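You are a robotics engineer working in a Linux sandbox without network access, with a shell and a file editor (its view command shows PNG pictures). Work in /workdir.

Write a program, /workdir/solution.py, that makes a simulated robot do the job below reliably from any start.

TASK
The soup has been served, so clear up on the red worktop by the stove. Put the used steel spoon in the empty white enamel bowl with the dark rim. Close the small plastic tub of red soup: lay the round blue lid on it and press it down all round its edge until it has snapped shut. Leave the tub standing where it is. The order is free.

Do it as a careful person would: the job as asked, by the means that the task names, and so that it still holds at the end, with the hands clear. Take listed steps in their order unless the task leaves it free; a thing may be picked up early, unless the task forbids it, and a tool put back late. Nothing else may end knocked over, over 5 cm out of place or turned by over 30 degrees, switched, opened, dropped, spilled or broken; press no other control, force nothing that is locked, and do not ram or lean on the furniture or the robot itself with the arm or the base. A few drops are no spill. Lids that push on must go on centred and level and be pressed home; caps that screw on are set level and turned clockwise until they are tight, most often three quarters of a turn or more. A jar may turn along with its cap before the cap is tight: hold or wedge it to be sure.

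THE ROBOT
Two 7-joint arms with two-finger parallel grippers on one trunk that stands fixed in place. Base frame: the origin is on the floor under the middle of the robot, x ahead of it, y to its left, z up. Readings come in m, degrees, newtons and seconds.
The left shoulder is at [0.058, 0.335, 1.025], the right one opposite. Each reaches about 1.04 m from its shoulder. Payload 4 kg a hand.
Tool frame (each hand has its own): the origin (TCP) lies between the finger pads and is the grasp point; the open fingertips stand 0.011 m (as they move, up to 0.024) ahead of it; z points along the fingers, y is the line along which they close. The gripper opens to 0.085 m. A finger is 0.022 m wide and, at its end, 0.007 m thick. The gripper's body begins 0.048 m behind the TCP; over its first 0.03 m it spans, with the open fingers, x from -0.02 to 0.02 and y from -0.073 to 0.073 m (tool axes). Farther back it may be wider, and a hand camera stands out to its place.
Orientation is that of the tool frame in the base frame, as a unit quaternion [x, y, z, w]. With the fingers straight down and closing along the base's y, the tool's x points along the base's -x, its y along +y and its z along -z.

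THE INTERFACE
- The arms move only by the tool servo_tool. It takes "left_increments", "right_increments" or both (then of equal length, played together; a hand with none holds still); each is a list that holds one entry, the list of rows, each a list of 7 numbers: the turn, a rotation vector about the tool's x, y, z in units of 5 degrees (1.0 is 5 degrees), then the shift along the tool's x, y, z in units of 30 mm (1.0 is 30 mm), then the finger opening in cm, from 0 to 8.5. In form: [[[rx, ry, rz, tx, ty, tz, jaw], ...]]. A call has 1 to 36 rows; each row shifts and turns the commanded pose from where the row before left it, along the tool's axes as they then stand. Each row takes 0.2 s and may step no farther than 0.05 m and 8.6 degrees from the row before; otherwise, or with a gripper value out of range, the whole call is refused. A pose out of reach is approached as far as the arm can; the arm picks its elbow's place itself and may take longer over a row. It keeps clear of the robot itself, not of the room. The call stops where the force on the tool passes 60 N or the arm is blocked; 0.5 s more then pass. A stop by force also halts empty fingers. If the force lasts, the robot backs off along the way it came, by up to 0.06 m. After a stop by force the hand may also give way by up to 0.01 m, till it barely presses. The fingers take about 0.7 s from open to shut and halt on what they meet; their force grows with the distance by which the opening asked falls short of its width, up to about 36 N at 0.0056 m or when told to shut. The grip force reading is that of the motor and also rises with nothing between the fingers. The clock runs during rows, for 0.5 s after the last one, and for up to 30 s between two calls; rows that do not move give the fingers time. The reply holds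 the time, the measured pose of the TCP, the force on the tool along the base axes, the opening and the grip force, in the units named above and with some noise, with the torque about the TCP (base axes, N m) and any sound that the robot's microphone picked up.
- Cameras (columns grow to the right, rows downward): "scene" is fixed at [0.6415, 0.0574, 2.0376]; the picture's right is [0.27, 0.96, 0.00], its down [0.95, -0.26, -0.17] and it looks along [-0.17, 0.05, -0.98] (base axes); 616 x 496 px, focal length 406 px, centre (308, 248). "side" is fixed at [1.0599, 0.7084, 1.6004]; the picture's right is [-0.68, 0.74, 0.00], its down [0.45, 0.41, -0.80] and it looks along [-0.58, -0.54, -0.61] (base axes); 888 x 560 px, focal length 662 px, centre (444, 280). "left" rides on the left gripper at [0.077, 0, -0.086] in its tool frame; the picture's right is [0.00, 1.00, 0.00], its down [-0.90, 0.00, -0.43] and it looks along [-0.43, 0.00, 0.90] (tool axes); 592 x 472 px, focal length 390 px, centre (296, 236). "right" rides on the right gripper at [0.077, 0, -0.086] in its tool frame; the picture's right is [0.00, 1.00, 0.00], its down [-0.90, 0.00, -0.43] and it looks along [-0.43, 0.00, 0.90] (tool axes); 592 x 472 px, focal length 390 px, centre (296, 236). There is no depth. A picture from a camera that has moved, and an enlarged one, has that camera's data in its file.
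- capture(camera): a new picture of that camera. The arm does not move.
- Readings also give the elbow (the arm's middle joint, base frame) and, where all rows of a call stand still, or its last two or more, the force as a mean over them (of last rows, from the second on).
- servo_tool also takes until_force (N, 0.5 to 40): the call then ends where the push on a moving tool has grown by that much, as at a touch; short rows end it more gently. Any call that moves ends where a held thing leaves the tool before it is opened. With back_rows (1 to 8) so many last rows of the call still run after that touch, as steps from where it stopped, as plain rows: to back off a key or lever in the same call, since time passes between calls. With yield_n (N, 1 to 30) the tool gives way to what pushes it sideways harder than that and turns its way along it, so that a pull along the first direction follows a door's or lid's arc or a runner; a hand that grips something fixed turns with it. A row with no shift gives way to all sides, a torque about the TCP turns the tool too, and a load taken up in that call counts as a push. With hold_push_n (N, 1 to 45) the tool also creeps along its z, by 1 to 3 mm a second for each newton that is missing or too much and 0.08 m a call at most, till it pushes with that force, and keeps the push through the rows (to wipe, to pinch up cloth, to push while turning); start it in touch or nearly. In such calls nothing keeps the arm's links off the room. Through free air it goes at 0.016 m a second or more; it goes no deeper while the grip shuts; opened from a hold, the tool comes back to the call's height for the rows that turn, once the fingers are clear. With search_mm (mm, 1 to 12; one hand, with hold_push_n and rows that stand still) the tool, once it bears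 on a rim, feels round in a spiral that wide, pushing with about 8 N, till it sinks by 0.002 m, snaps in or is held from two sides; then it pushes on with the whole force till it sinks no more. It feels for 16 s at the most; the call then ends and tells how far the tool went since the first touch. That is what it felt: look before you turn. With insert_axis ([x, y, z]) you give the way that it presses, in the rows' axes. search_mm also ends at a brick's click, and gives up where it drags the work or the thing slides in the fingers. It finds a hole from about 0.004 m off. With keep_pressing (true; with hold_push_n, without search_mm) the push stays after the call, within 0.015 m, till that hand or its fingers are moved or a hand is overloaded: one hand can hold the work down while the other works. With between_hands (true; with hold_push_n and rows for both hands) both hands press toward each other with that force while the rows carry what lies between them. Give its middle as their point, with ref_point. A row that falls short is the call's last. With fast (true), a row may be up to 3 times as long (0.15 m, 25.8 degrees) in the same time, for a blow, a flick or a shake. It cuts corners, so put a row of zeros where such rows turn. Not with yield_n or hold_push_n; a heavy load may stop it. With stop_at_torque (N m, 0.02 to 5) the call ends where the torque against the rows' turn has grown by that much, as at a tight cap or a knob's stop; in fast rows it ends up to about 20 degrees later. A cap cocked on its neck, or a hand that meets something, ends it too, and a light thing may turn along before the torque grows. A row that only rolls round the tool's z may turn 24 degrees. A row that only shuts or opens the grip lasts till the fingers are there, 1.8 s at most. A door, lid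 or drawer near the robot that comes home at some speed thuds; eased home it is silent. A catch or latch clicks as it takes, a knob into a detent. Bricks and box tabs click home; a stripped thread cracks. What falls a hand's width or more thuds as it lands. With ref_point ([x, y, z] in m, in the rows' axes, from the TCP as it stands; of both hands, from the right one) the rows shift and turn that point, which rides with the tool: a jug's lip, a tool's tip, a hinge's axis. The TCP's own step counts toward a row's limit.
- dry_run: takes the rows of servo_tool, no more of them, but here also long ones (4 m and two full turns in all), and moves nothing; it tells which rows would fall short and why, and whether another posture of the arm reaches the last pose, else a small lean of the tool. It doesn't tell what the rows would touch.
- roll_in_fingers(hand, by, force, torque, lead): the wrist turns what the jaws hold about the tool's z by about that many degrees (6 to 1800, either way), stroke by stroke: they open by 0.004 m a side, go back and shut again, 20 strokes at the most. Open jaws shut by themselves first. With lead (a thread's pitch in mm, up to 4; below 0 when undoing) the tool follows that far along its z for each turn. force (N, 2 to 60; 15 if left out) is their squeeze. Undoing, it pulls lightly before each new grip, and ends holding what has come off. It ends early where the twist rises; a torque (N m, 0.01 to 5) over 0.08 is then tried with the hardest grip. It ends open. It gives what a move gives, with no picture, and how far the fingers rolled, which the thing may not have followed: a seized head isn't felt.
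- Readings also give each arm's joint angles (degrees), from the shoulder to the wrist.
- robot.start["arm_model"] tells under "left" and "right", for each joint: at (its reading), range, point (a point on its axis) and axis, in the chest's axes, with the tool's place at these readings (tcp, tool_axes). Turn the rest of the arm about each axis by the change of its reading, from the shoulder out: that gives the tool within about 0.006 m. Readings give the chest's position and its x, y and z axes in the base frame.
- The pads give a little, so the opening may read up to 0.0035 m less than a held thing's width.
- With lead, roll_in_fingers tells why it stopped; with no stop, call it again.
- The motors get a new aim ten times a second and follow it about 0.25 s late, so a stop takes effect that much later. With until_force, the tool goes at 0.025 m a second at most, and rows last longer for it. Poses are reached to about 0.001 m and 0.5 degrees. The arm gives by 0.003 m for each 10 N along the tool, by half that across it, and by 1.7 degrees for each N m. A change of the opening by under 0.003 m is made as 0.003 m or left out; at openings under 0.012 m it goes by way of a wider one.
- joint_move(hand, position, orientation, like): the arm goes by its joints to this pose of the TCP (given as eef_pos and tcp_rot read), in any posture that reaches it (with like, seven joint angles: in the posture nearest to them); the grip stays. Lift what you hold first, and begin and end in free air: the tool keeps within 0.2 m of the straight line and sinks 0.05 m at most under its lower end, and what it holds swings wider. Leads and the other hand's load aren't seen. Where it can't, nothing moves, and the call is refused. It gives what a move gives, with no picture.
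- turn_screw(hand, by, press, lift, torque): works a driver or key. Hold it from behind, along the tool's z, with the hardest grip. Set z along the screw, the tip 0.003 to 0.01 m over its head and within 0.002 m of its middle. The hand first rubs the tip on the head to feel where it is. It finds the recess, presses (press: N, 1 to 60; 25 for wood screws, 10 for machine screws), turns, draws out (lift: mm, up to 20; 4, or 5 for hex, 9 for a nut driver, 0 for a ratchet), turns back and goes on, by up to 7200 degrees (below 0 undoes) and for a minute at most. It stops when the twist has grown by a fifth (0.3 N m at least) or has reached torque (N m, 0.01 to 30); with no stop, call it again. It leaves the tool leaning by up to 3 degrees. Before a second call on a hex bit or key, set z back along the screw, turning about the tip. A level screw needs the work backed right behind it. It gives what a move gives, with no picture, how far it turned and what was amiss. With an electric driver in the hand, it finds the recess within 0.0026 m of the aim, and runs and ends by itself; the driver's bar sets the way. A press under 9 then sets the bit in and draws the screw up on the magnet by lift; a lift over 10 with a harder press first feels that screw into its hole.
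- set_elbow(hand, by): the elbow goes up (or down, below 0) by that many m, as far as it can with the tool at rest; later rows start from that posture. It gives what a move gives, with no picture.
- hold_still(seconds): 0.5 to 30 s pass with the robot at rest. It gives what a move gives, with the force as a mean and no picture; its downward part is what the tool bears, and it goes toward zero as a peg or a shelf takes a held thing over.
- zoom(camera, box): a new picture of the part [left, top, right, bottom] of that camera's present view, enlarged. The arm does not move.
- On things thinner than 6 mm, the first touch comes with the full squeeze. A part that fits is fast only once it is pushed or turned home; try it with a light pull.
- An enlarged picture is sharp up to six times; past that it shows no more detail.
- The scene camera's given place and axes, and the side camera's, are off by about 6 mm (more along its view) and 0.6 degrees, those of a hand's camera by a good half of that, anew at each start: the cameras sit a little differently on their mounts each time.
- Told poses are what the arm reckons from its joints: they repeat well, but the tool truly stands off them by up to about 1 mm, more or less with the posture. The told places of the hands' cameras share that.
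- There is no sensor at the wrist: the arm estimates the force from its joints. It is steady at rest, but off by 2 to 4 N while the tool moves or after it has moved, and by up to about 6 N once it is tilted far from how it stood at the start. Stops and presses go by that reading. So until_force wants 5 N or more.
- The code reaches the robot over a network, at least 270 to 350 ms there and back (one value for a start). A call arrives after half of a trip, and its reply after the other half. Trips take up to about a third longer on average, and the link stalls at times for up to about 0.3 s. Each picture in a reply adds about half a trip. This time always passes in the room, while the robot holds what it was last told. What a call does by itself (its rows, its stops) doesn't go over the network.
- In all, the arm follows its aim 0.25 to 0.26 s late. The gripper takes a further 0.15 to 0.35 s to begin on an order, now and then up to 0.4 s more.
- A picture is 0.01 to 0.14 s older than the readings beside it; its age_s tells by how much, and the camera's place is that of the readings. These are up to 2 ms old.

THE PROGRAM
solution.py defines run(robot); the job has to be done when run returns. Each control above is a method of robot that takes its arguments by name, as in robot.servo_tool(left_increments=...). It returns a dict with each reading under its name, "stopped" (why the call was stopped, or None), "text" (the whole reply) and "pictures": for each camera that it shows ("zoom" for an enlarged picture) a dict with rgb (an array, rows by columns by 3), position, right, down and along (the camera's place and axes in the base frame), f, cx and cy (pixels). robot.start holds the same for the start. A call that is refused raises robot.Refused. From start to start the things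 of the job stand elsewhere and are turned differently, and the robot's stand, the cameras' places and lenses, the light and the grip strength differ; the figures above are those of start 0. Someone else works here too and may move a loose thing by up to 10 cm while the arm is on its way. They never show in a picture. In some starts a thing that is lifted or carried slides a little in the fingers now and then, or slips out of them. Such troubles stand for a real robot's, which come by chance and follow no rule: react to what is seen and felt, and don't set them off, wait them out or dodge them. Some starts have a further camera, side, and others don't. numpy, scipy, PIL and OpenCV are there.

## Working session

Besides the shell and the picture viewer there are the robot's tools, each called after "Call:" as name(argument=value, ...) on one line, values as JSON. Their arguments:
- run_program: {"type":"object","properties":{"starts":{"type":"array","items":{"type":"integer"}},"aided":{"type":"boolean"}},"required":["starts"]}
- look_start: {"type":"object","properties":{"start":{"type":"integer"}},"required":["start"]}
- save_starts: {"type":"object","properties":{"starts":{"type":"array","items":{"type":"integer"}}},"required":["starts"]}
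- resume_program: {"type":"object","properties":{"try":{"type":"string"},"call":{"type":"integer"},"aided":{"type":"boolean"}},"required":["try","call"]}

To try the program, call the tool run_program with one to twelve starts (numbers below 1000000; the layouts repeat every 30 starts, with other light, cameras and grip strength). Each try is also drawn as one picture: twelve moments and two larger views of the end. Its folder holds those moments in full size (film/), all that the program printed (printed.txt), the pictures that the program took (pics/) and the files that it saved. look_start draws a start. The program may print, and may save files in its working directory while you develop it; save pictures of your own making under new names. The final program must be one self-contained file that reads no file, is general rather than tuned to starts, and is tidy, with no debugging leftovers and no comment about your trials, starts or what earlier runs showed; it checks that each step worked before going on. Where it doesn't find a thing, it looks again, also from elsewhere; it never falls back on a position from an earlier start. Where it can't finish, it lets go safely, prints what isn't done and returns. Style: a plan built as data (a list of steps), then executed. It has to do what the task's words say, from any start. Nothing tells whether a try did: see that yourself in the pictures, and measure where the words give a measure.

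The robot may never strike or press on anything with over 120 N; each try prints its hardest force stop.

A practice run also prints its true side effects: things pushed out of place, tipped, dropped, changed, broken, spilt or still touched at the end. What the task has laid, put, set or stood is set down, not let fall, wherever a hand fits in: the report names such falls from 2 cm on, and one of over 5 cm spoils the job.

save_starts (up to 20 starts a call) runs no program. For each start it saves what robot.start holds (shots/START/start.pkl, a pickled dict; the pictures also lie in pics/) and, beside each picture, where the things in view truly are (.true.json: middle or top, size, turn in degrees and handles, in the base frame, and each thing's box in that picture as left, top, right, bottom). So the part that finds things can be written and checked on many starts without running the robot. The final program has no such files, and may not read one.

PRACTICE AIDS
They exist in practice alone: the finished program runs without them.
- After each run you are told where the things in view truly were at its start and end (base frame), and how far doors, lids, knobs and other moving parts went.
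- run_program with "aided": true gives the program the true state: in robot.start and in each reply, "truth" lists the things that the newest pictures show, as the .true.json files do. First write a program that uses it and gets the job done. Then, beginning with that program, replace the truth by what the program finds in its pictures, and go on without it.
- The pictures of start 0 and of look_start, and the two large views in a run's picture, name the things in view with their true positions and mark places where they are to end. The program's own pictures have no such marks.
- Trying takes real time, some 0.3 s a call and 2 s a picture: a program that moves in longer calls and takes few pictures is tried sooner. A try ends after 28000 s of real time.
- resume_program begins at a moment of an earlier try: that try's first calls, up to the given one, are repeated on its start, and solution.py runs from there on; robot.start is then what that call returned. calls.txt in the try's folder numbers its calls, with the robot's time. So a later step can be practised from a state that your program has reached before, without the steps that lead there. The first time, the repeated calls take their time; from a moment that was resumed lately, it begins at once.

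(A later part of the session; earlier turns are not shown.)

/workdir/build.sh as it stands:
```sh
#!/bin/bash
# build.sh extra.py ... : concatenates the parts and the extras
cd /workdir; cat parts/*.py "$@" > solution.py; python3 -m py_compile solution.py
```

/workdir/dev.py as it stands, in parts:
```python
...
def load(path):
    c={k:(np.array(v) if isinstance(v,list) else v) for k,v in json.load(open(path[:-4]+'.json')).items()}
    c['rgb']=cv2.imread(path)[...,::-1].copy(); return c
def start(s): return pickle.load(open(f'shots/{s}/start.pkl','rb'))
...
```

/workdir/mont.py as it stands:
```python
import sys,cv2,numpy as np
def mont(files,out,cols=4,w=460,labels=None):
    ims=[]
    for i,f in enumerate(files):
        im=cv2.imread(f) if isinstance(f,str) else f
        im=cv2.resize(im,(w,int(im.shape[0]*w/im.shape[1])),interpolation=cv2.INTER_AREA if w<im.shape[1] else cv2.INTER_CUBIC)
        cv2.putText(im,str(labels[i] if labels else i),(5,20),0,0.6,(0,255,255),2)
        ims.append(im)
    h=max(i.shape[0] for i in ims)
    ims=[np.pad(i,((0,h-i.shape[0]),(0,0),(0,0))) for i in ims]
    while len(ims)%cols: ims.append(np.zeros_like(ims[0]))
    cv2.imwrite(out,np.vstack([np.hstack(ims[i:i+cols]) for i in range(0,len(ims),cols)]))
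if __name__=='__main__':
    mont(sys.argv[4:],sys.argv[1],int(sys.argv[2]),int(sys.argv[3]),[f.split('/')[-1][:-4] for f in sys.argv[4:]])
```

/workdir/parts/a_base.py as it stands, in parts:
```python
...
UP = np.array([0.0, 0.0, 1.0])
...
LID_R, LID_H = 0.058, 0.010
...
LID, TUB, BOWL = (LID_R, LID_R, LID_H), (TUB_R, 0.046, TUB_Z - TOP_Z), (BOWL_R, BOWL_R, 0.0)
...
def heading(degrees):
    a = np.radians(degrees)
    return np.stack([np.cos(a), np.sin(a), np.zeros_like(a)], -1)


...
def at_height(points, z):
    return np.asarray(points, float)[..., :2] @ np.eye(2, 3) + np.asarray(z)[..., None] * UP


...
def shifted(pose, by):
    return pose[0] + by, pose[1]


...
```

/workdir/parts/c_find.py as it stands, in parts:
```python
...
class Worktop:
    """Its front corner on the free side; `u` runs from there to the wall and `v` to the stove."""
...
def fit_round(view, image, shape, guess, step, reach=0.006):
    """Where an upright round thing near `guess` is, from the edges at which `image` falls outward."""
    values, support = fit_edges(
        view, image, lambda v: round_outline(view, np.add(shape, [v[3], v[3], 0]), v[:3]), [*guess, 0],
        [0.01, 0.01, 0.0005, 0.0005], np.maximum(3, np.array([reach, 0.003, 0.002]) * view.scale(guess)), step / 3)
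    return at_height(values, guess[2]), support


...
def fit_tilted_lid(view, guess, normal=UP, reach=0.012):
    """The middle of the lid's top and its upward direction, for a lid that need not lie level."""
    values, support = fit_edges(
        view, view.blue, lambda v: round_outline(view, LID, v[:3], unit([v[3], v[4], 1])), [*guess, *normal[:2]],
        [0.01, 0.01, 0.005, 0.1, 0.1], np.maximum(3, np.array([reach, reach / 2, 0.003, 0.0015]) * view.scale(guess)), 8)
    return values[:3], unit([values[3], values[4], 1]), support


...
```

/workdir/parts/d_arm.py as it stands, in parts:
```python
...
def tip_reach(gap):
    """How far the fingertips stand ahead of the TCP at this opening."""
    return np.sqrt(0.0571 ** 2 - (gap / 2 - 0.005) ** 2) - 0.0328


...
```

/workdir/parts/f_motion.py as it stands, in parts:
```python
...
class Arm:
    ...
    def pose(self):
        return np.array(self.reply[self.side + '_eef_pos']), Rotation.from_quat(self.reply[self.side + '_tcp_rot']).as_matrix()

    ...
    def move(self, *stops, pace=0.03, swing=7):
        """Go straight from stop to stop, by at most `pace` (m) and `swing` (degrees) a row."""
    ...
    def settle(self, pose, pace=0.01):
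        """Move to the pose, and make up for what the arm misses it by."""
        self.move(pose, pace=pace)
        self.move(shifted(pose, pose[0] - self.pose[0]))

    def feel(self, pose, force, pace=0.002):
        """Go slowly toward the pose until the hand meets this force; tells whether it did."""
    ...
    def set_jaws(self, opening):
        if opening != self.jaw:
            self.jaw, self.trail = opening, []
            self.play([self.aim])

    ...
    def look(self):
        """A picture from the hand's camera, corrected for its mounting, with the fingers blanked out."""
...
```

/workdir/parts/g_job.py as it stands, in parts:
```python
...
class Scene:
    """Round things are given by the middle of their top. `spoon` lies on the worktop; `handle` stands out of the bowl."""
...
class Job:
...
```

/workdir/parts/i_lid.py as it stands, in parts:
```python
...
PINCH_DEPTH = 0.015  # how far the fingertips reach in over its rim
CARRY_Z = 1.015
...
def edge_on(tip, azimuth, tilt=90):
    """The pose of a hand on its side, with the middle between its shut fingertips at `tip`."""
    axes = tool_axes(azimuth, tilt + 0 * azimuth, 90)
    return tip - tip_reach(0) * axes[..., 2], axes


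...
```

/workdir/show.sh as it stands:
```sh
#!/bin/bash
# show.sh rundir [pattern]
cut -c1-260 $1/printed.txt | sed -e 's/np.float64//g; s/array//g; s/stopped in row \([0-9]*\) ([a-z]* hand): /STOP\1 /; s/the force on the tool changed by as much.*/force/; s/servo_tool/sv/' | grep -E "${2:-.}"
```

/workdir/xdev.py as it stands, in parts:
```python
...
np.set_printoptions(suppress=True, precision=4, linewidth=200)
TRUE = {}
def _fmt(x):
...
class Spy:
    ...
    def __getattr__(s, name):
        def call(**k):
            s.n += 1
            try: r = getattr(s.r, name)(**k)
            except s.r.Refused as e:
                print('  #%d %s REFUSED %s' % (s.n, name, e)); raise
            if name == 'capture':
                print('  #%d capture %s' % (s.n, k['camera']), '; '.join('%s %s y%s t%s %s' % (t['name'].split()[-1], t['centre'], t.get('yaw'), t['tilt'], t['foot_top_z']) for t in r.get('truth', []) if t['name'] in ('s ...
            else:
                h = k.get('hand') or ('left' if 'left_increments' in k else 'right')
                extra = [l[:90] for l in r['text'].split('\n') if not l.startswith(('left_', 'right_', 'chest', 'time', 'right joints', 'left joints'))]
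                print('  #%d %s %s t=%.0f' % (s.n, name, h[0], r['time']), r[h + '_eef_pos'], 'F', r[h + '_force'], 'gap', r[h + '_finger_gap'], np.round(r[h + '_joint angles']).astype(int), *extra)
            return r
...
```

```bash
cd /workdir; ./show.sh runs/024_start3 | awk '/lay the lid/{f=1} f' | head -90 | cut -c1-220;  ls runs/024_start3/pics | grep png | tr '\n' ' '
```

```text
Now: lay the lid on the tub.
  #29 joint_move l t=79 [0.2999, 0.4797, 1.1998] F [-2.2, -1.9, 2.5] gap 0.0853 [-46 -15   2  94 -14  87  47]
  #30 sv r t=81 [0.3001, -0.4797, 1.1998] F [0.0, 2.2, 1.3] gap 0.0454 [ 15 -23  34  95   6  85  20]
  #31 joint_move r t=84 [0.6152, -0.0801, 1.1602] F [-1.9, 1.1, 0.7] gap 0.0454 [ 13  29 -17  51   3  81  16]
  #32 sv r t=86 [0.6915, -0.051, 1.0374] F [-1.3, 3.0, 0.4] gap 0.0454 [ 14  42 -15  51   5  69  16]
  #33 capture right spoon [0.864, -0.05, 0.966] y134.0 t38 [0.907, 1.025]; bowl [0.841, -0.03, 0.953] y46.0 t0 [0.91, 0.995]; tub [0.757, -0.193, 0.945] y17.0 t0 [0.91, 0.98]; lid [0.636, -0.099, 0.915] y-135.0 t0 [0.91,
    lid [ 0.6375 -0.098   0.92  ] 0.4444444444444445
    fit_worktop -> (Worktop(corner=([ 0.4675, -0.0508,  0.91  ]), azimuth=(-44.96991190068936)), 0.381)
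  #34 sv r t=89 [0.6901, -0.0513, 0.9619] F [-1.6, 1.9, 0.8] gap 0.0454 [ 14  44 -15  62   5  56  16]
  #35 capture right spoon [0.864, -0.05, 0.966] y134.0 t38 [0.907, 1.025]; bowl [0.841, -0.03, 0.953] y46.0 t0 [0.91, 0.995]; tub [0.757, -0.193, 0.945] y17.0 t0 [0.91, 0.98]; lid [0.636, -0.099, 0.915] y-135.0 t0 [0.91,
    lid [ 0.6375 -0.0983  0.92  ] 0.15037593984962405
    fit_worktop -> (Worktop(corner=([ 0.4675, -0.0508,  0.91  ]), azimuth=(-44.96991190068936)), 0.000)
  #36 sv r t=92 [0.6902, -0.0513, 0.9361] F [0.5, 0.7, 2.9] gap 0.0454 [ 14  45 -15  65   5  52  16]
  #37 sv r t=96 [0.6338, -0.1012, 0.9366] F [0.2, 1.8, 3.8] gap 0.0454 [  8  36 -17  82   4  44  19]
  #38 sv r t=97 [0.6398, -0.0958, 0.9359] F [-1.2, 1.2, 2.6] gap 0.0454 [  8  37 -17  80   4  45  19]
  #39 sv r t=100 [0.6339, -0.1008, 1.0366] F [-0.5, 0.4, 0.0] gap 0.0454 [  8  31 -18  71   3  60  19]
  #40 capture right spoon [0.864, -0.05, 0.966] y134.0 t38 [0.907, 1.025]; bowl [0.841, -0.03, 0.953] y46.0 t0 [0.91, 0.995]; tub [0.757, -0.193, 0.945] y17.0 t0 [0.91, 0.98]; lid [0.59, -0.14, 0.915] y-133.0 t0 [0.91, 0
    lid [ 0.5905 -0.1394  0.92  ] 0.7301587301587302
    fit_worktop -> (Worktop(corner=([ 0.4663, -0.052 ,  0.91  ]), azimuth=(-44.917958920586514)), 0.429)
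  #41 sv r t=102 [0.6259, -0.1077, 1.0653] F [-0.5, 1.9, 1.5] gap 0.0454 [  7  29 -18  69   2  64  20]
  #42 sv r t=104 [0.606, -0.0903, 1.1601] F [-0.3, 2.3, 1.2] gap 0.0454 [ 11  27 -18  54   3  80  16]
    plan_lid -> (65.082, 60.082, [0.0353 0.0354 0.    ], ([ 0.4169 -0.1216  1.16  ], [[-0.9069 -0.      0.4213]
 [ 0.4213 -0.      0.9069]
 [-0.      1.      0.    ]]), [   3.3917   12.3523   25.1575  140.1496  -95.7258   92.8039 -118.9522])
  #43 joint_move r t=112 [0.4165, -0.1221, 1.1595] F [-1.6, 0.9, 2.1] gap 0.0454 [   0   12   22  140  -96   92 -119]
  #44 sv r t=114 [0.4165, -0.1219, 1.1605] F [-1.6, 0.9, 1.8] gap 0.0353 [   0   12   22  140  -96   92 -119]
  #45 sv r t=116 [0.5411, -0.2456, 1.0003] F [-2.7, 0.2, 2.4] gap 0.0353 [ -21   49   12  116  -88  100 -105]
  #46 capture right spoon [0.864, -0.05, 0.966] y134.0 t38 [0.907, 1.025]; bowl [0.841, -0.03, 0.953] y46.0 t0 [0.91, 0.995]; tub [0.757, -0.193, 0.945] y17.0 t0 [0.91, 0.98]; lid [0.59, -0.14, 0.915] y-133.0 t0 [0.91, 0
    lid [ 0.591  -0.1383  0.92  ] 1.0
    fit_worktop -> (Worktop(corner=([ 0.4667, -0.0445,  0.91  ]), azimuth=(-45.048271796749056)), 0.560)
  #47 sv r t=119 [0.5483, -0.2306, 0.9146] F [-1.0, 0.4, 3.1] gap 0.0353 [-20  62  10 113 -91  99 -96]
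  #48 sv r t=120 [0.5474, -0.2314, 0.9151] F [-1.4, 0.3, 2.9] gap 0.0353 [-20  61  10 113 -91  98 -96]
  #49 sv r t=123 [0.5625, -0.1986, 0.9152] F [-3.3, 0.6, 1.6] gap 0.0353 [-16  61   8 113 -96  97 -96]
  #50 sv r t=124 [0.5625, -0.1988, 0.9159] F [-2.2, 2.2, 3.8] gap 0.0097 [-16  62   8 113 -96  97 -96]
  #51 sv r t=126 [0.5622, -0.1991, 0.9351] F [-2.1, -0.2, 2.4] gap 0.0097 [-16  58   9 114 -95  96 -98]
  #52 sv r t=127 [0.5807, -0.181, 0.9554] F [-2.9, 0.6, 2.7] gap 0.0097 [ -14   56    7  113  -98   94 -103]
  #53 sv r t=129 [0.5982, -0.1637, 0.9904] F [-2.0, 1.4, 1.4] gap 0.0097 [ -12   51    6  111 -100   91 -108]
  #54 sv r t=130 [0.598, -0.1637, 1.0152] F [-1.7, 1.4, 2.3] gap 0.0097 [ -12   48    6  112 -100   91 -112]
  #55 sv r t=133 [0.7135, -0.2707, 1.0137] F [-4.2, 0.5, 4.0] gap 0.0097 [ -19   57    7   86 -101   92 -127]
  #56 capture right spoon [0.864, -0.05, 0.966] y134.0 t38 [0.907, 1.025]; bowl [0.841, -0.03, 0.953] y46.0 t0 [0.91, 0.995]; tub [0.757, -0.193, 0.945] y17.0 t0 [0.91, 0.98]; lid [0.745, -0.214, 1.013] y-138.0 t1 [1.007
    fit_tilted_lid -> ([ 0.746  -0.213   1.0184], [0.0138 0.0149 0.9998], 0.877)
LAY [ 0.746  -0.213   1.0184] [0.0138 0.0149 0.9998] 0.8771929824561404 [ 0.7557 -0.1932  0.98  ] 0.826530612244898 [0.0006 0.0022 0.0664]
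  #57 sv r t=135 [0.7153, -0.2639, 1.0055] F [-4.4, -0.4, 2.9] gap 0.0097 [ -18   58    7   86 -101   92 -126]
  #58 sv r t=136 [0.7154, -0.2649, 1.0072] F [-3.1, -0.6, 2.4] gap 0.0097 [ -18   58    8   86 -102   92 -127]
  #59 sv r t=139 [0.7154, -0.2654, 0.9872] F [-2.8, 1.4, 3.1] gap 0.0097 [ -18   60    8   86 -102   92 -125]
  #60 capture right spoon [0.864, -0.05, 0.966] y134.0 t38 [0.907, 1.025]; bowl [0.841, -0.03, 0.953] y46.0 t0 [0.91, 0.995]; tub [0.757, -0.193, 0.945] y17.0 t0 [0.91, 0.98]; lid [0.747, -0.209, 0.986] y-138.0 t1 [0.98,
  #61 sv r t=141 [0.7153, -0.2653, 0.9865] F [-3.0, 1.2, 3.3] gap 0.0144 [ -18   60    8   86 -102   92 -125]
  #62 sv r t=143 [0.715, -0.265, 0.9786] F [-2.3, 1.7, 3.1] gap 0.0144 [ -17   58   10   87 -100   89 -126]
  #63 sv r t=144 [0.715, -0.2652, 0.9789] F [-2.2, 1.4, 3.1] gap 0.0263 [ -17   58   10   87 -100   89 -127]
  #64 sv r t=147 [0.7016, -0.2894, 0.9785] F [-3.1, 1.1, 1.9] gap 0.0263 [ -19   58   10   87  -98   91 -126]
  #65 sv r t=148 [0.7016, -0.2894, 0.9785] F [-3.1, 1.1, 1.9] gap 0.0 [ -19   58   10   87  -98   91 -126]
  #66 capture right spoon [0.864, -0.05, 0.966] y134.0 t38 [0.907, 1.025]; bowl [0.841, -0.03, 0.953] y46.0 t0 [0.91, 0.995]; tub [0.757, -0.193, 0.945] y17.0 t0 [0.91, 0.98]; lid [0.747, -0.21, 0.982] y-138.0 t7 [0.968,
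  #67 sv r t=151 [0.7113, -0.2711, 0.9779] F [-2.3, 1.6, 2.4] gap 0.0 [ -18   58    9   87  -99   89 -126]
  #68 sv r t=154 [0.7153, -0.2632, 0.9787] F [-3.7, -0.3, 2.9] gap 0.0 [ -16   58   10   87 -100   89 -127]
  #69 capture right spoon [0.864, -0.05, 0.966] y134.0 t38 [0.907, 1.025]; bowl [0.841, -0.03, 0.953] y46.0 t0 [0.91, 0.995]; tub [0.759, -0.19, 0.945] y17.0 t0 [0.91, 0.98]; lid [0.753, -0.194, 0.997] y-135.0 t22 [0.965
  #70 sv r t=156 [0.7003, -0.2898, 0.9805] F [-3.3, -0.2, 2.8] gap 0.0 [ -19   57   11   88  -98   92 -126]
  #71 sv r t=160 [0.4881, -0.0774, 1.16] F [-2.8, 0.8, 1.3] gap 0.0 [  -1   13    3  132 -111   73 -123]
  #72 joint_move r t=168 [0.3, -0.4798, 1.2004] F [0.2, 0.8, 0.4] gap 0.0 [ 14 -23  34  95   6  85  21]
  #73 joint_move l t=171 [0.5904, 0.1148, 1.2942] F [-2.4, -1.3, 2.6] gap 0.0853 [ -4  12 -18  64 -20  67  34]
  #74 capture left spoon [0.864, -0.05, 0.966] y134.0 t38 [0.907, 1.025]; bowl [0.841, -0.03, 0.953] y46.0 t0 [0.91, 0.995]; tub [0.759, -0.19, 0.945] y17.0 t0 [0.91, 0.98]
    fit_worktop -> (Worktop(corner=([ 0.4673, -0.0512,  0.91  ]), azimuth=(-44.88916916108192)), 0.991)
    find_bowl -> [ 0.8447 -0.0308  0.994 ]
    fit_spoon -> (Spoon(centre=([ 1.0277, -0.1814,  0.91  ]), azimuth=(143.84100818299052)), 0.250)
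    handle score 0.83548224
    find_handle -> [ 0.923  -0.1014  1.0166]
    fit_tilted_lid -> ([ 0.7574 -0.1907  0.9863], [-0.0746 -0.0194  0.997 ], 1.000)
    find_lid -> [ 0.7574 -0.1907  0.9863]
    find_tub_under -> [ 0.7603 -0.1888  0.98  ]
Now: press the lid shut all round.
  #75 joint_move l t=177 [0.2996, 0.4799, 1.1997] F [-2.7, 0.4, 2.6] gap 0.0853 [-46 -15   2  94 -14  87  47]
  #76 sv r t=180 [0.3003, -0.48, 1.2002] F [1.3, 1.3, 1.4] gap 0.0853 [ 14 -23  34  95   6  85  21]
  #77 joint_move r t=181 [0.3003, -0.48, 1.2002] F [1.4, 1.4, 1.4] gap 0.0853 [ 14 -23  34  95   6  85  21]
That did not work: the right arm finds no clear way.
  #78 joint_move l t=184 [0.5906, 0.108, 1.2948] F [-3.0, -1.3, 2.5] gap 0.0853 [ -3  12 -18  63 -18  67  32]
  #79 capture left spoon [0.864, -0.05, 0.966] y134.0 t38 [0.907, 1.025]; bowl [0.841, -0.03, 0.953] y46.0 t0 [0.91, 0.995]; tub [0.759, -0.19, 0.945] y17.0 t0 [0.91, 0.98]
    fit_worktop -> (Worktop(corner=([ 0.4676, -0.0504,  0.91  ]), azimuth=(-44.98539616062581)), 1.000)
    find_bowl -> [ 0.8446 -0.0302  0.994 ]
    fit_spoon -> (Spoon(centre=([ 1.0285, -0.1827,  0.91  ]), azimuth=(142.28202239799884)), 0.227)
    handle score 0.88816285
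    find_handle -> [ 0.923  -0.1008  1.0166]
    fit_tilted_lid -> ([ 0.7574 -0.1902  0.986 ], [-0.0737 -0.0177  0.9971], 1.000)
    find_lid -> [ 0.7574 -0.1902  0.986 ]
    find_tub_under -> None
    find_tub -> None
  #80 joint_move l t=190 [0.7405, 0.0572, 1.1853] F [-4.0, -1.2, 3.6] gap 0.0853 [  0  32 -23  60 -15  46  36]
  #81 capture left spoon [0.864, -0.05, 0.966] y134.0 t38 [0.907, 1.025]; bowl [0.841, -0.03, 0.953] y46.0 t0 [0.91, 0.995]; tub [0.759, -0.19, 0.945] y17.0 t0 [0.91, 0.98]; lid [0.756, -0.19, 0.982] y-134.0 t4 [0.971, 0
    fit_worktop -> (Worktop(corner=([ 0.4677, -0.0503,  0.91  ]), azimuth=(-44.996317445444014)), 0.393)
    find_tub_under -> None
    find_tub -> None
  #82 joint_move l t=193 [0.5372, 0.161, 1.1845] F [-0.4, -0.2, 2.7] gap 0.0853 [-18   3 -23  92 -30  54  52]
000_left.png 000_right.png 000_scene.png 000_side.png 001_scene.png 006_left.png 012_left.png 016_left.png 026_scene.png 030_scene.png 038_left.png 045_right.png 047_right.png 054_right.png 062_right.png 075_right.png 079_right.png 086_right.png 090_right.png 097_left.png 103_left.png 105_left.png 108_left.png 111_left.png 115_left.png 117_left.png 120_left.png 123_left.png 127_left.png 131_left.png 133_left.png 135_left.png 
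```

View /workdir/runs/024_start3/film.png

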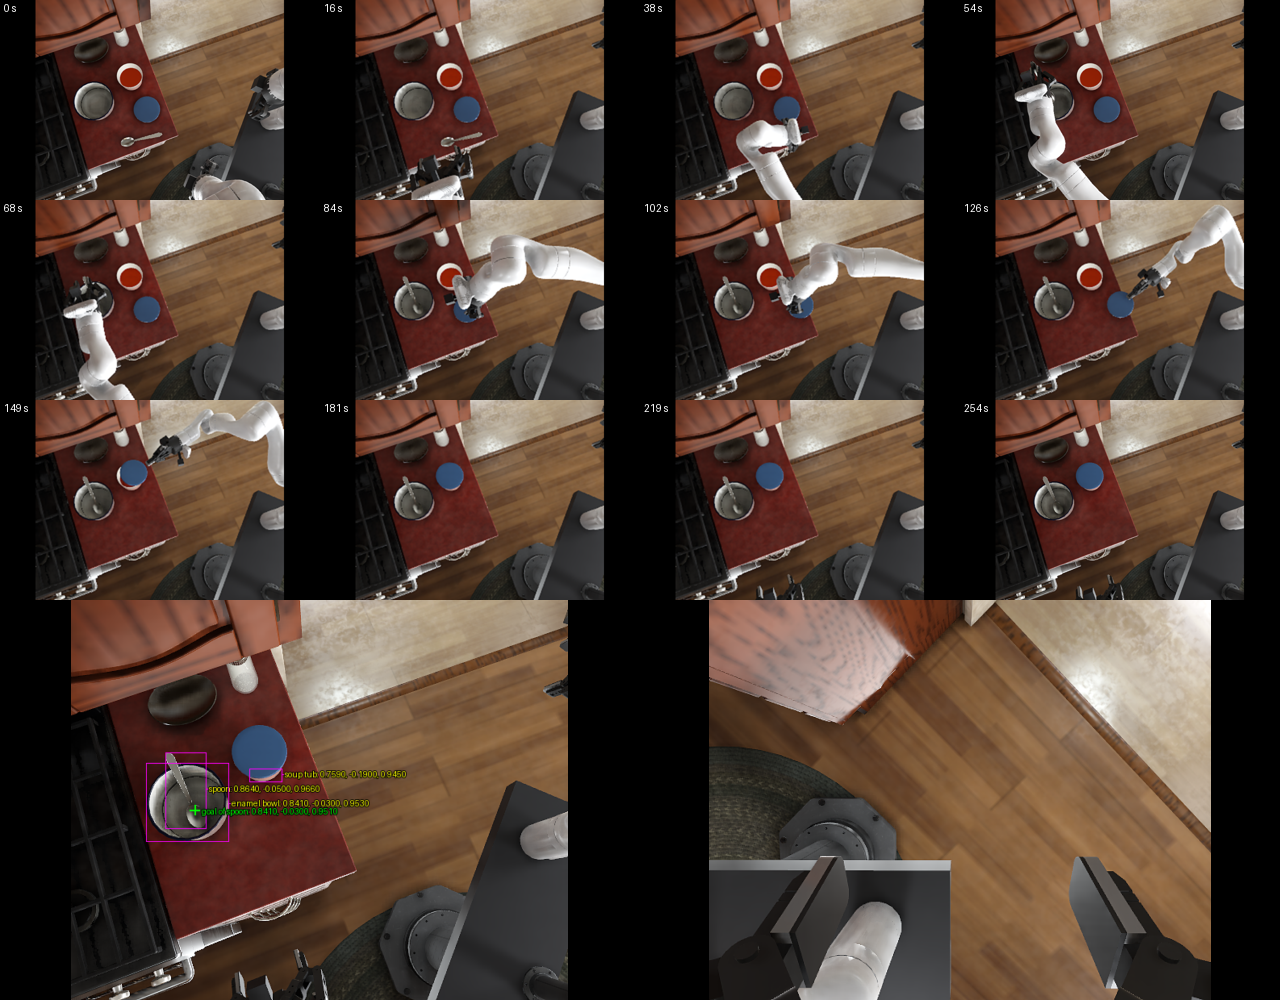

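```bash
cd /workdir; d=runs/024_start3/pics; python3 mont.py tmp/m.png 3 592 $d/075_right.png $d/079_right.png $d/086_right.png $d/090_right.png $d/097_left.png $d/105_left.png; ./show.sh runs/024_start3 '#(56|60|66|69) ' | sed 's/.*lid/lid/'; grep -E '#(56|60|66|69) ' runs/024_start3/printed.txt | sed 's/.*lid/lid/'; cat x3.py | tail -70
```

```text
lid [0.745, -0.214, 1.013] y-138.0 t1 [1.007, 1.02]
lid [0.747, -0.209, 0.986] y-138.0 t1 [0.98, 0.993]
lid [0.747, -0.21, 0.982] y-138.0 t7 [0.968, 0.997]
lid [0.753, -0.194, 0.997] y-135.0 t22 [0.965, 1.029]
lid [0.745, -0.214, 1.013] y-138.0 t1 [1.007, 1.02]
lid [0.747, -0.209, 0.986] y-138.0 t1 [0.98, 0.993]
lid [0.747, -0.21, 0.982] y-138.0 t7 [0.968, 0.997]
lid [0.753, -0.194, 0.997] y-135.0 t22 [0.965, 1.029]
def run(robot):
    robot=Spy(robot); side='left' if robot.start['left_eef_pos'][2]<1.1 else 'right'
    arm=Arm.__new__(Arm); arm.robot,arm.side,arm.reply=robot,side,robot.start
    arm.aim,arm.jaw,arm.resting,arm.mount=arm.pose,0.04,False,None
    robot.capture(camera=side)
    arm.move(shifted(arm.aim,-0.003*UP)); robot.capture(camera=side)
    arm.set_jaws(0.0); robot.capture(camera=side)
```

View /workdir/tmp/m.png

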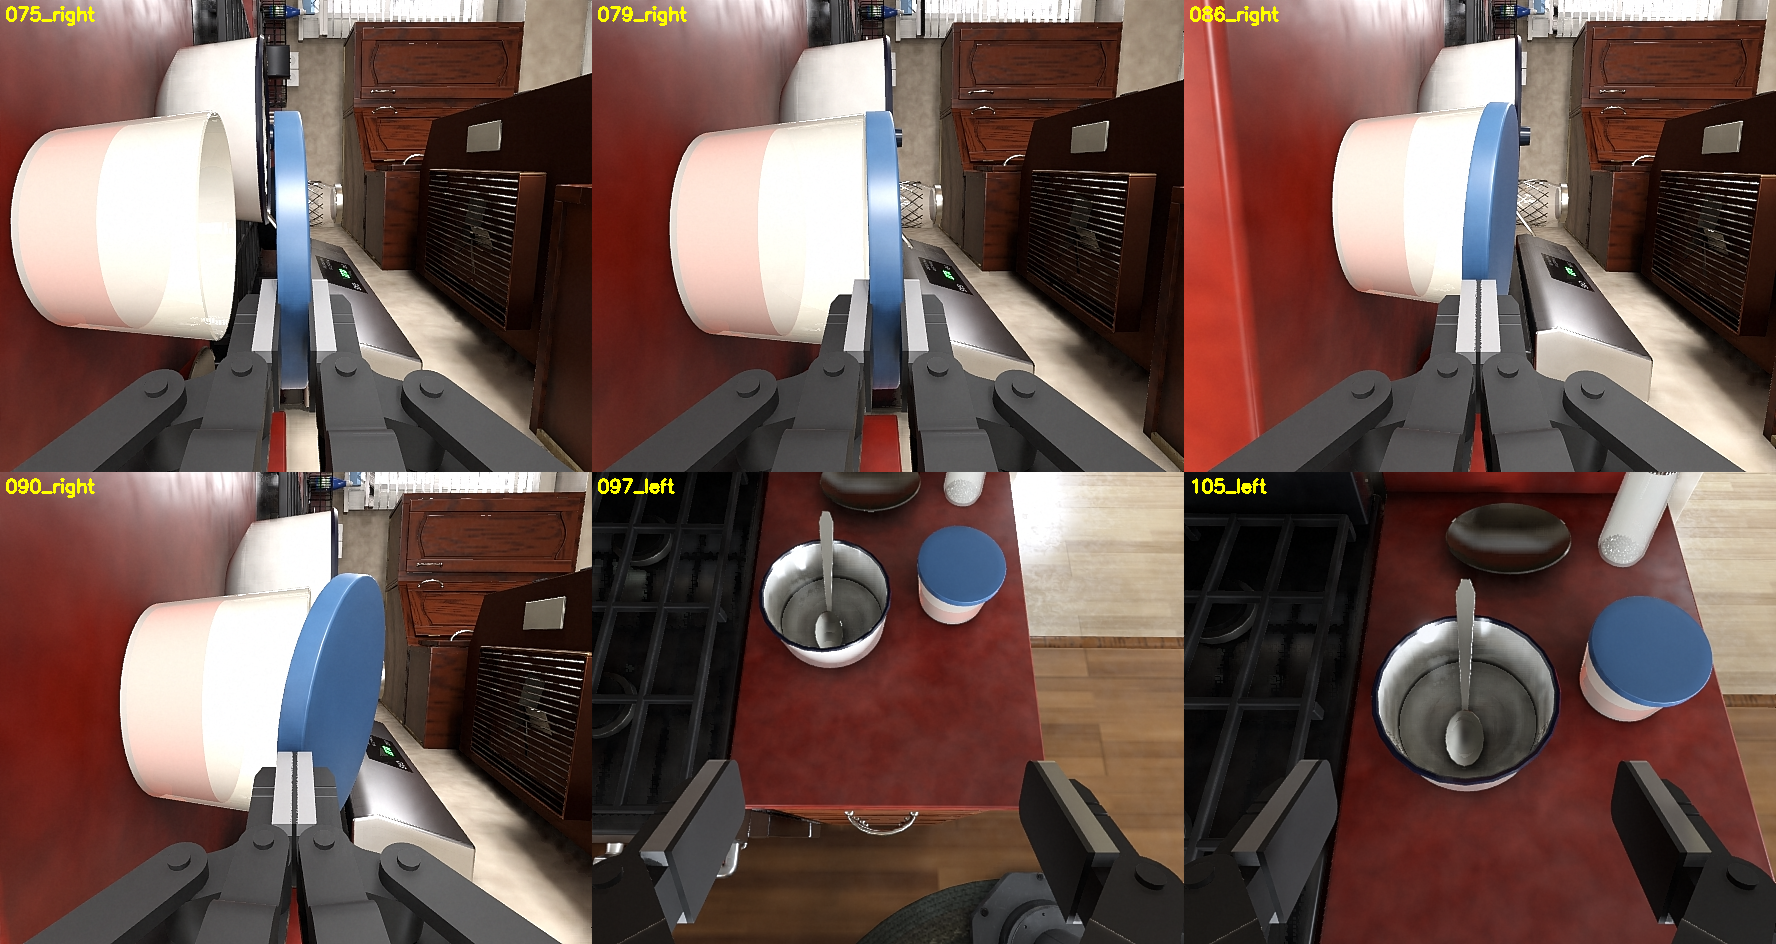

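```bash
cd /workdir; grep -n "" runs/024_start3/calls.txt | sed -n '68,80p' | cut -c1-160
cat > xres.py <<'E'

import pickle
def resumed(robot, s, side, jaw, **scene):
    robot = Spy(robot)
    now = robot.start; robot.start = pickle.load(open(f'/workdir/shots/{s}/start.pkl', 'rb'))
    job = Job(robot)
    if 'left_eef_pos' not in now: now = robot.hold_still(seconds=0.5)
    for arm in job.arms.values():
        arm.reply = now; arm.aim = arm.pose
    job.arm = job.arms[side]; job.arm.jaw = jaw
    job.scene = Scene(**scene)
    return job
E
cat > x4.py <<'E'
def lay_lid2(job, beyond=0.003, side=0.0, z=0.9965, tilt=85):
    scene, arm, azimuth = job.scene, job.arm, job.way[1]
    ahead, across = heading(azimuth), heading(azimuth + 90)
    arm.move(edge_on(at_height(scene.tub - 0.05 * ahead, CARRY_Z), azimuth, 90), pace=0.015, swing=4)
    view = arm.look()
    lid, normal, held = fit_tilted_lid(view, arm.pose[0] + arm.pose[1][:, 2] * (tip_reach(0) + LID_R - PINCH_DEPTH) + 0.003 * UP)
    tub, stands = fit_round(view, view.pale, TUB, scene.tub, 50, 0.01)
    print('LAY', lid, normal, held, tub, stands, (lid - arm.pose[0]) @ arm.pose[1])
    tip = arm.pose[0] + tip_reach(0) * arm.pose[1][:, 2]
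    down = edge_on(at_height(tub + beyond * ahead + side * across + tip - lid, z), azimuth, tilt)
    arm.settle(shifted(down, 0.015 * UP))
    drift = arm.aim[0] - down[0] - 0.015 * UP
    arm.look()
    arm.feel(shifted(down, drift), 6)
    arm.look()
    arm.set_jaws(0.014)
    arm.look()
    arm.move(shifted(arm.aim, -0.008 * ahead), pace=0.002)
    arm.look()
    arm.move(shifted(arm.aim, -0.02 * ahead), pace=0.002)
    arm.look()
    arm.move(shifted(arm.aim, -0.03 * ahead))
    arm.look()
def run(robot):
    job = resumed(robot, 3, 'right', 0.0, top=Worktop(np.array([0.4673, -0.0512, 0.91]), -44.9), tub=np.array([0.759, -0.191, 0.98]))
    job.way = (65, 60.08)
    lay_lid2(job)
E
./build.sh xdev.py xres.py x4.py
```

```text
68:68 154.0 s servo_tool
69:69 154.4 s capture
70:70 156.2 s servo_tool
71:71 159.9 s servo_tool
72:72 168.1 s joint_move
73:73 171.2 s joint_move
74:74 171.6 s capture
75:75 177.3 s joint_move
76:76 179.8 s servo_tool
77:77 180.9 s joint_move
78:78 184.0 s joint_move
79:79 184.3 s capture
80:80 189.5 s joint_move
```

Call:
resume_program(try="024_start3", call=54, aided=true)

```text
start 3: the program ran to its end; ended at 150 s after 15 calls; force stops 0; side effects: none; picture: runs/025_start3/film.png
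truly, at the start (base frame, m): spoon middle [0.603, 0.026, 0.914], turned 38.0 degrees; enamel bowl middle [0.841, -0.03, 0.953], turned 46.0 degrees; soup tub middle [0.757, -0.193, 0.945], turned 17.0 degrees; soup tub lid middle [0.636, -0.099, 0.915], turned -135.0 degrees
truly, at the end (base frame, m): spoon middle [0.864, -0.05, 0.966], turned 134.0 degrees; enamel bowl middle [0.841, -0.03, 0.953], turned 46.0 degrees; soup tub middle [0.753, -0.199, 0.945], turned 18.0 degrees; soup tub lid middle [0.753, -0.199, 0.98], turned -135.0 degrees; sugar shaker middle [0.88, -0.35, 0.977], turned -135.0 degrees; shaker cap middle [0.88, -0.35, 1.04], turned -135.0 degrees; spoon rest middle [0.986, -0.244, 0.922], turned -135.0 degrees; stove-side top drawer middle [0.761, -0.05, 0.768], slid to 0.0 (shut 0.0, open 0.41)
truly, parts that move: stove-side top drawer slides from 0 (shut) to 410 (open) mm: 0 at the start, 0 to 0 on the way, 0 at the end; stove-side second drawer slides from 0 (shut) to 410 (open) mm: 0 at the start, 0 to 0 on the way, 0 at the end; front right burner knob turns from 0 (shut) to 170 (open) degrees: 0 at the start, 0 to 0 on the way, 0 at the end
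7, -0.193, 0.945] y17.0 t0 [0.91, 0.98]; lid [0.754, -0.199, 1.012] y-138.0 t3 [1.003, 1.021]
    fit_tilted_lid -> ([ 0.7541 -0.1977  1.017 ], [0.028  0.0491 0.9984], 0.866)
LAY [ 0.7541 -0.1977  1.017 ] [0.028  0.0491 0.9984] 0.8662613981762919 [ 0.7557 -0.1931  0.98  ] 0.6892230576441103 [0.0005 0.0027 0.0661]
  #3 servo_tool r t=136 [0.7242, -0.2483, 1.0133] F [-2.6, 0.8, 2.0] gap 0.0097 [ -14   53   10   86  -99   86 -132]
  #4 servo_tool r t=137 [0.7251, -0.2474, 1.0133] F [-3.1, 1.4, 2.1] gap 0.0097 [ -14   53   10   86 -100   86 -132]
  #5 capture right spoon [0.864, -0.05, 0.966] y134.0 t38 [0.907, 1.025]; bowl [0.841, -0.03, 0.953] y46.0 t0 [0.91, 0.995]; tub [0.757, -0.193, 0.945] y17.0 t0 [0.91, 0.98]; lid [0.757, -0.192, 1.005] y-138.0 t8 [0.989, 1.02]
  #6 servo_tool r t=140 [0.725, -0.2474, 0.9989] F [-3.1, 1.8, 4.2] gap 0.0097 [ -14   55   10   86 -100   86 -130]
  #7 capture right spoon [0.864, -0.05, 0.966] y134.0 t38 [0.907, 1.025]; bowl [0.841, -0.03, 0.953] y46.0 t0 [0.91, 0.995]; tub [0.757, -0.193, 0.945] y17.0 t0 [0.91, 0.98]; lid [0.757, -0.192, 0.99] y-138.0 t8 [0.975, 1.006]
  #8 servo_tool r t=142 [0.725, -0.2478, 0.9999] F [-3.4, 0.9, 5.0] gap 0.014 [ -14   55   10   86 -100   86 -130]
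  #9 capture right spoon [0.864, -0.05, 0.966] y134.0 t38 [0.907, 1.025]; bowl [0.841, -0.03, 0.953] y46.0 t0 [0.91, 0.995]; tub [0.757, -0.193, 0.945] y17.0 t0 [0.91, 0.98]; lid [0.757, -0.192, 0.988] y-138.0 t11 [0.969, 1.007]
  #10 servo_tool r t=144 [0.7207, -0.2548, 0.9977] F [-2.1, 0.8, 2.1] gap 0.0144 [ -15   55   10   87  -99   87 -130]
  #11 capture right spoon [0.864, -0.05, 0.966] y134.0 t38 [0.907, 1.025]; bowl [0.841, -0.03, 0.953] y46.0 t0 [0.91, 0.995]; tub [0.757, -0.194, 0.945] y17.0 t0 [0.91, 0.98]; lid [0.756, -0.194, 0.986] y-138.0 t8 [0.97, 1.002]
  #12 servo_tool r t=148 [0.7109, -0.2716, 0.9984] F [-3.0, 0.2, 2.3] gap 0.0144 [ -17   54   10   87  -98   88 -129]
  #13 capture right spoon [0.864, -0.05, 0.966] y134.0 t38 [0.907, 1.025]; bowl [0.841, -0.03, 0.953] y46.0 t0 [0.91, 0.995]; tub [0.753, -0.199, 0.945] y18.0 t0 [0.91, 0.98]; lid [0.753, -0.199, 0.98] y-135.0 t0 [0.975, 0.985]
  #14 servo_tool r t=150 [0.696, -0.2973, 0.9979] F [-2.1, 0.4, 2.1] gap 0.0144 [ -20   54   11   88  -96   91 -128]
  #15 capture right spoon [0.864, -0.05, 0.966] y134.0 t38 [0.907, 1.025]; bowl [0.841, -0.03, 0.953] y46.0 t0 [0.91, 0.995]; tub [0.753, -0.199, 0.945] y18.0 t0 [0.91, 0.98]; lid [0.753, -0.199, 0.98] y-135.0 t0 [0.975, 0.985]
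```

```bash
cd /workdir; d=runs/025_start3/pics; ls $d | grep png | tr '\n' ' '; python3 - <<'E'
import cv2,glob
from mont import mont
fs=sorted(glob.glob('runs/025_start3/pics/*right.png'))[-6:]
mont([cv2.imread(f)[90:430,180:420] for f in fs],'tmp/m.png',3,600,[f[-13:-4] for f in fs])
E
```

```text
076_right.png 079_right.png 081_right.png 084_right.png 086_right.png 088_right.png 091_right.png 
```

View /workdir/tmp/m.png

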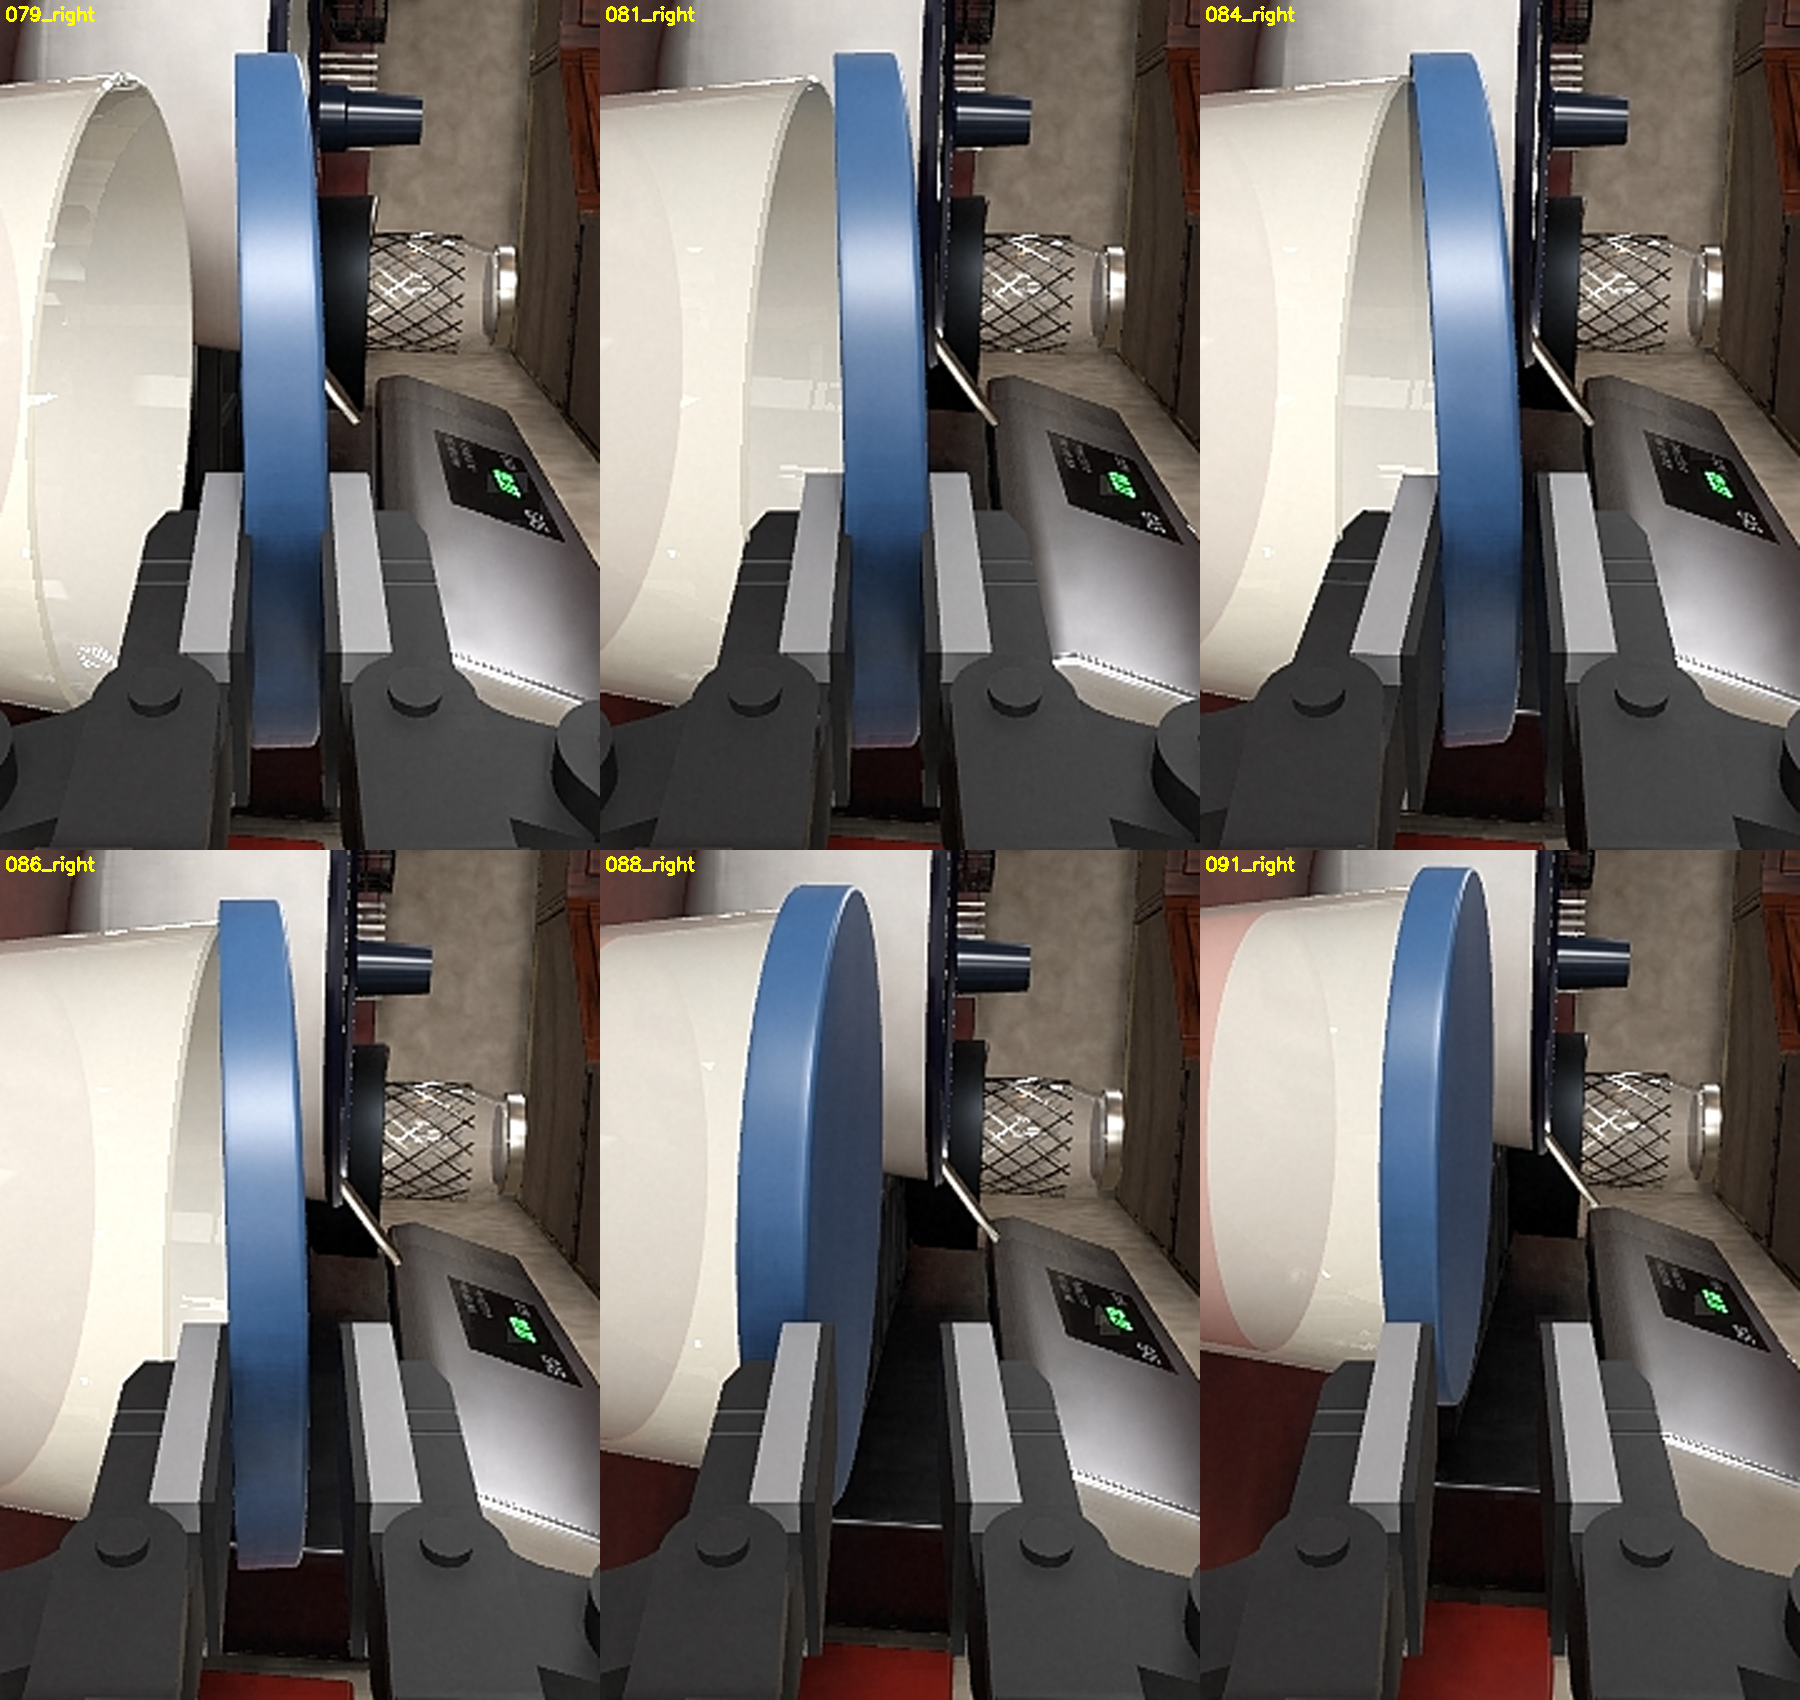

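```bash
cd /workdir; sed -i 's/    lay_lid2(job)/    lay_lid2(job, beyond=0.004, z=1.001)/' x4.py; python3 - <<'E'
p='/workdir/xdev.py'; s=open(p).read()
s=s.replace("if t['name'] in ('spoon', 'enamel bowl', 'soup tub', 'soup tub lid')","if t['name'] in SHOW").replace("TRUE = {}","SHOW = ('spoon', 'enamel bowl', 'soup tub', 'soup tub lid')")
open(p,'w').write(s)
E
echo "SHOW = ('soup tub', 'soup tub lid')" >> x4.py; ./build.sh xdev.py xres.py x4.py
```

```text
(no output)
```

Call:
resume_program(try="024_start3", call=54, aided=true)

```text
start 3: the program ran to its end; ended at 150 s after 15 calls; force stops 0; side effects: none; picture: runs/026_start3/film.png
truly, at the start (base frame, m): spoon middle [0.603, 0.026, 0.914], turned 38.0 degrees; enamel bowl middle [0.841, -0.03, 0.953], turned 46.0 degrees; soup tub middle [0.757, -0.193, 0.945], turned 17.0 degrees; soup tub lid middle [0.636, -0.099, 0.915], turned -135.0 degrees
truly, at the end (base frame, m): spoon middle [0.864, -0.05, 0.966], turned 134.0 degrees; enamel bowl middle [0.841, -0.03, 0.953], turned 46.0 degrees; soup tub middle [0.751, -0.2, 0.945], turned 19.0 degrees; soup tub lid middle [0.751, -0.201, 0.98], turned -135.0 degrees; sugar shaker middle [0.88, -0.35, 0.977], turned -135.0 degrees; shaker cap middle [0.88, -0.35, 1.04], turned -135.0 degrees; spoon rest middle [0.986, -0.244, 0.922], turned -135.0 degrees; stove-side top drawer middle [0.761, -0.05, 0.768], slid to 0.0 (shut 0.0, open 0.41)
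truly, parts that move: stove-side top drawer slides from 0 (shut) to 410 (open) mm: 0 at the start, 0 to 0 on the way, 0 at the end; stove-side second drawer slides from 0 (shut) to 410 (open) mm: 0 at the start, 0 to 0 on the way, 0 at the end
  #1 servo_tool r t=134 [0.7216, -0.2554, 1.0141] F [-2.7, 1.7, 2.4] gap 0.0097 [ -16   56    8   86 -102   90 -129]
  #2 capture right tub [0.757, -0.193, 0.945] y17.0 t0 [0.91, 0.98]; lid [0.754, -0.2, 1.012] y-138.0 t3 [1.003, 1.021]
    fit_tilted_lid -> ([ 0.7542 -0.1981  1.0172], [0.0277 0.0434 0.9987], 0.851)
LAY [ 0.7542 -0.1981  1.0172] [0.0277 0.0434 0.9987] 0.851063829787234 [ 0.7558 -0.193   0.98  ] 0.6390977443609023 [0.0004 0.0029 0.066 ]
  #3 servo_tool r t=136 [0.7253, -0.2465, 1.0181] F [-2.6, 0.9, 2.0] gap 0.0097 [ -14   53   10   86 -100   86 -132]
  #4 servo_tool r t=137 [0.7251, -0.2463, 1.0178] F [-2.9, 1.0, 1.9] gap 0.0097 [ -14   53   10   86 -100   86 -132]
  #5 capture right tub [0.757, -0.193, 0.945] y17.0 t0 [0.91, 0.98]; lid [0.757, -0.191, 1.01] y-138.0 t8 [0.995, 1.025]
  #6 servo_tool r t=140 [0.7247, -0.2469, 1.0027] F [-2.4, 1.8, 2.6] gap 0.0097 [ -14   55   10   86 -100   86 -130]
  #7 capture right tub [0.757, -0.193, 0.945] y17.0 t0 [0.91, 0.98]; lid [0.757, -0.192, 0.994] y-138.0 t8 [0.979, 1.01]
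  #8 servo_tool r t=142 [0.7247, -0.2469, 1.0026] F [-2.5, 1.9, 2.7] gap 0.0144 [ -14   55   10   86 -100   86 -130]
  #9 capture right tub [0.757, -0.193, 0.945] y17.0 t0 [0.91, 0.98]; lid [0.757, -0.192, 0.989] y-138.0 t11 [0.969, 1.009]
  #10 servo_tool r t=144 [0.7213, -0.2537, 1.003] F [-2.2, 0.6, 1.9] gap 0.0144 [ -15   54   10   86  -99   87 -130]
  #11 capture right tub [0.757, -0.193, 0.945] y17.0 t0 [0.91, 0.98]; lid [0.757, -0.193, 0.988] y-138.0 t11 [0.969, 1.008]
  #12 servo_tool r t=148 [0.711, -0.2713, 1.0023] F [-2.9, -0.1, 2.2] gap 0.0144 [ -17   54   10   87  -98   88 -130]
  #13 capture right tub [0.751, -0.2, 0.945] y19.0 t0 [0.91, 0.98]; lid [0.75, -0.2, 0.988] y-135.0 t10 [0.969, 1.006]
  #14 servo_tool r t=150 [0.6958, -0.2964, 1.0024] F [-2.0, 0.3, 1.6] gap 0.0144 [ -20   54   11   88  -96   91 -129]
  #15 capture right tub [0.751, -0.2, 0.945] y19.0 t0 [0.91, 0.98]; lid [0.751, -0.201, 0.98] y-135.0 t0 [0.975, 0.985]
```

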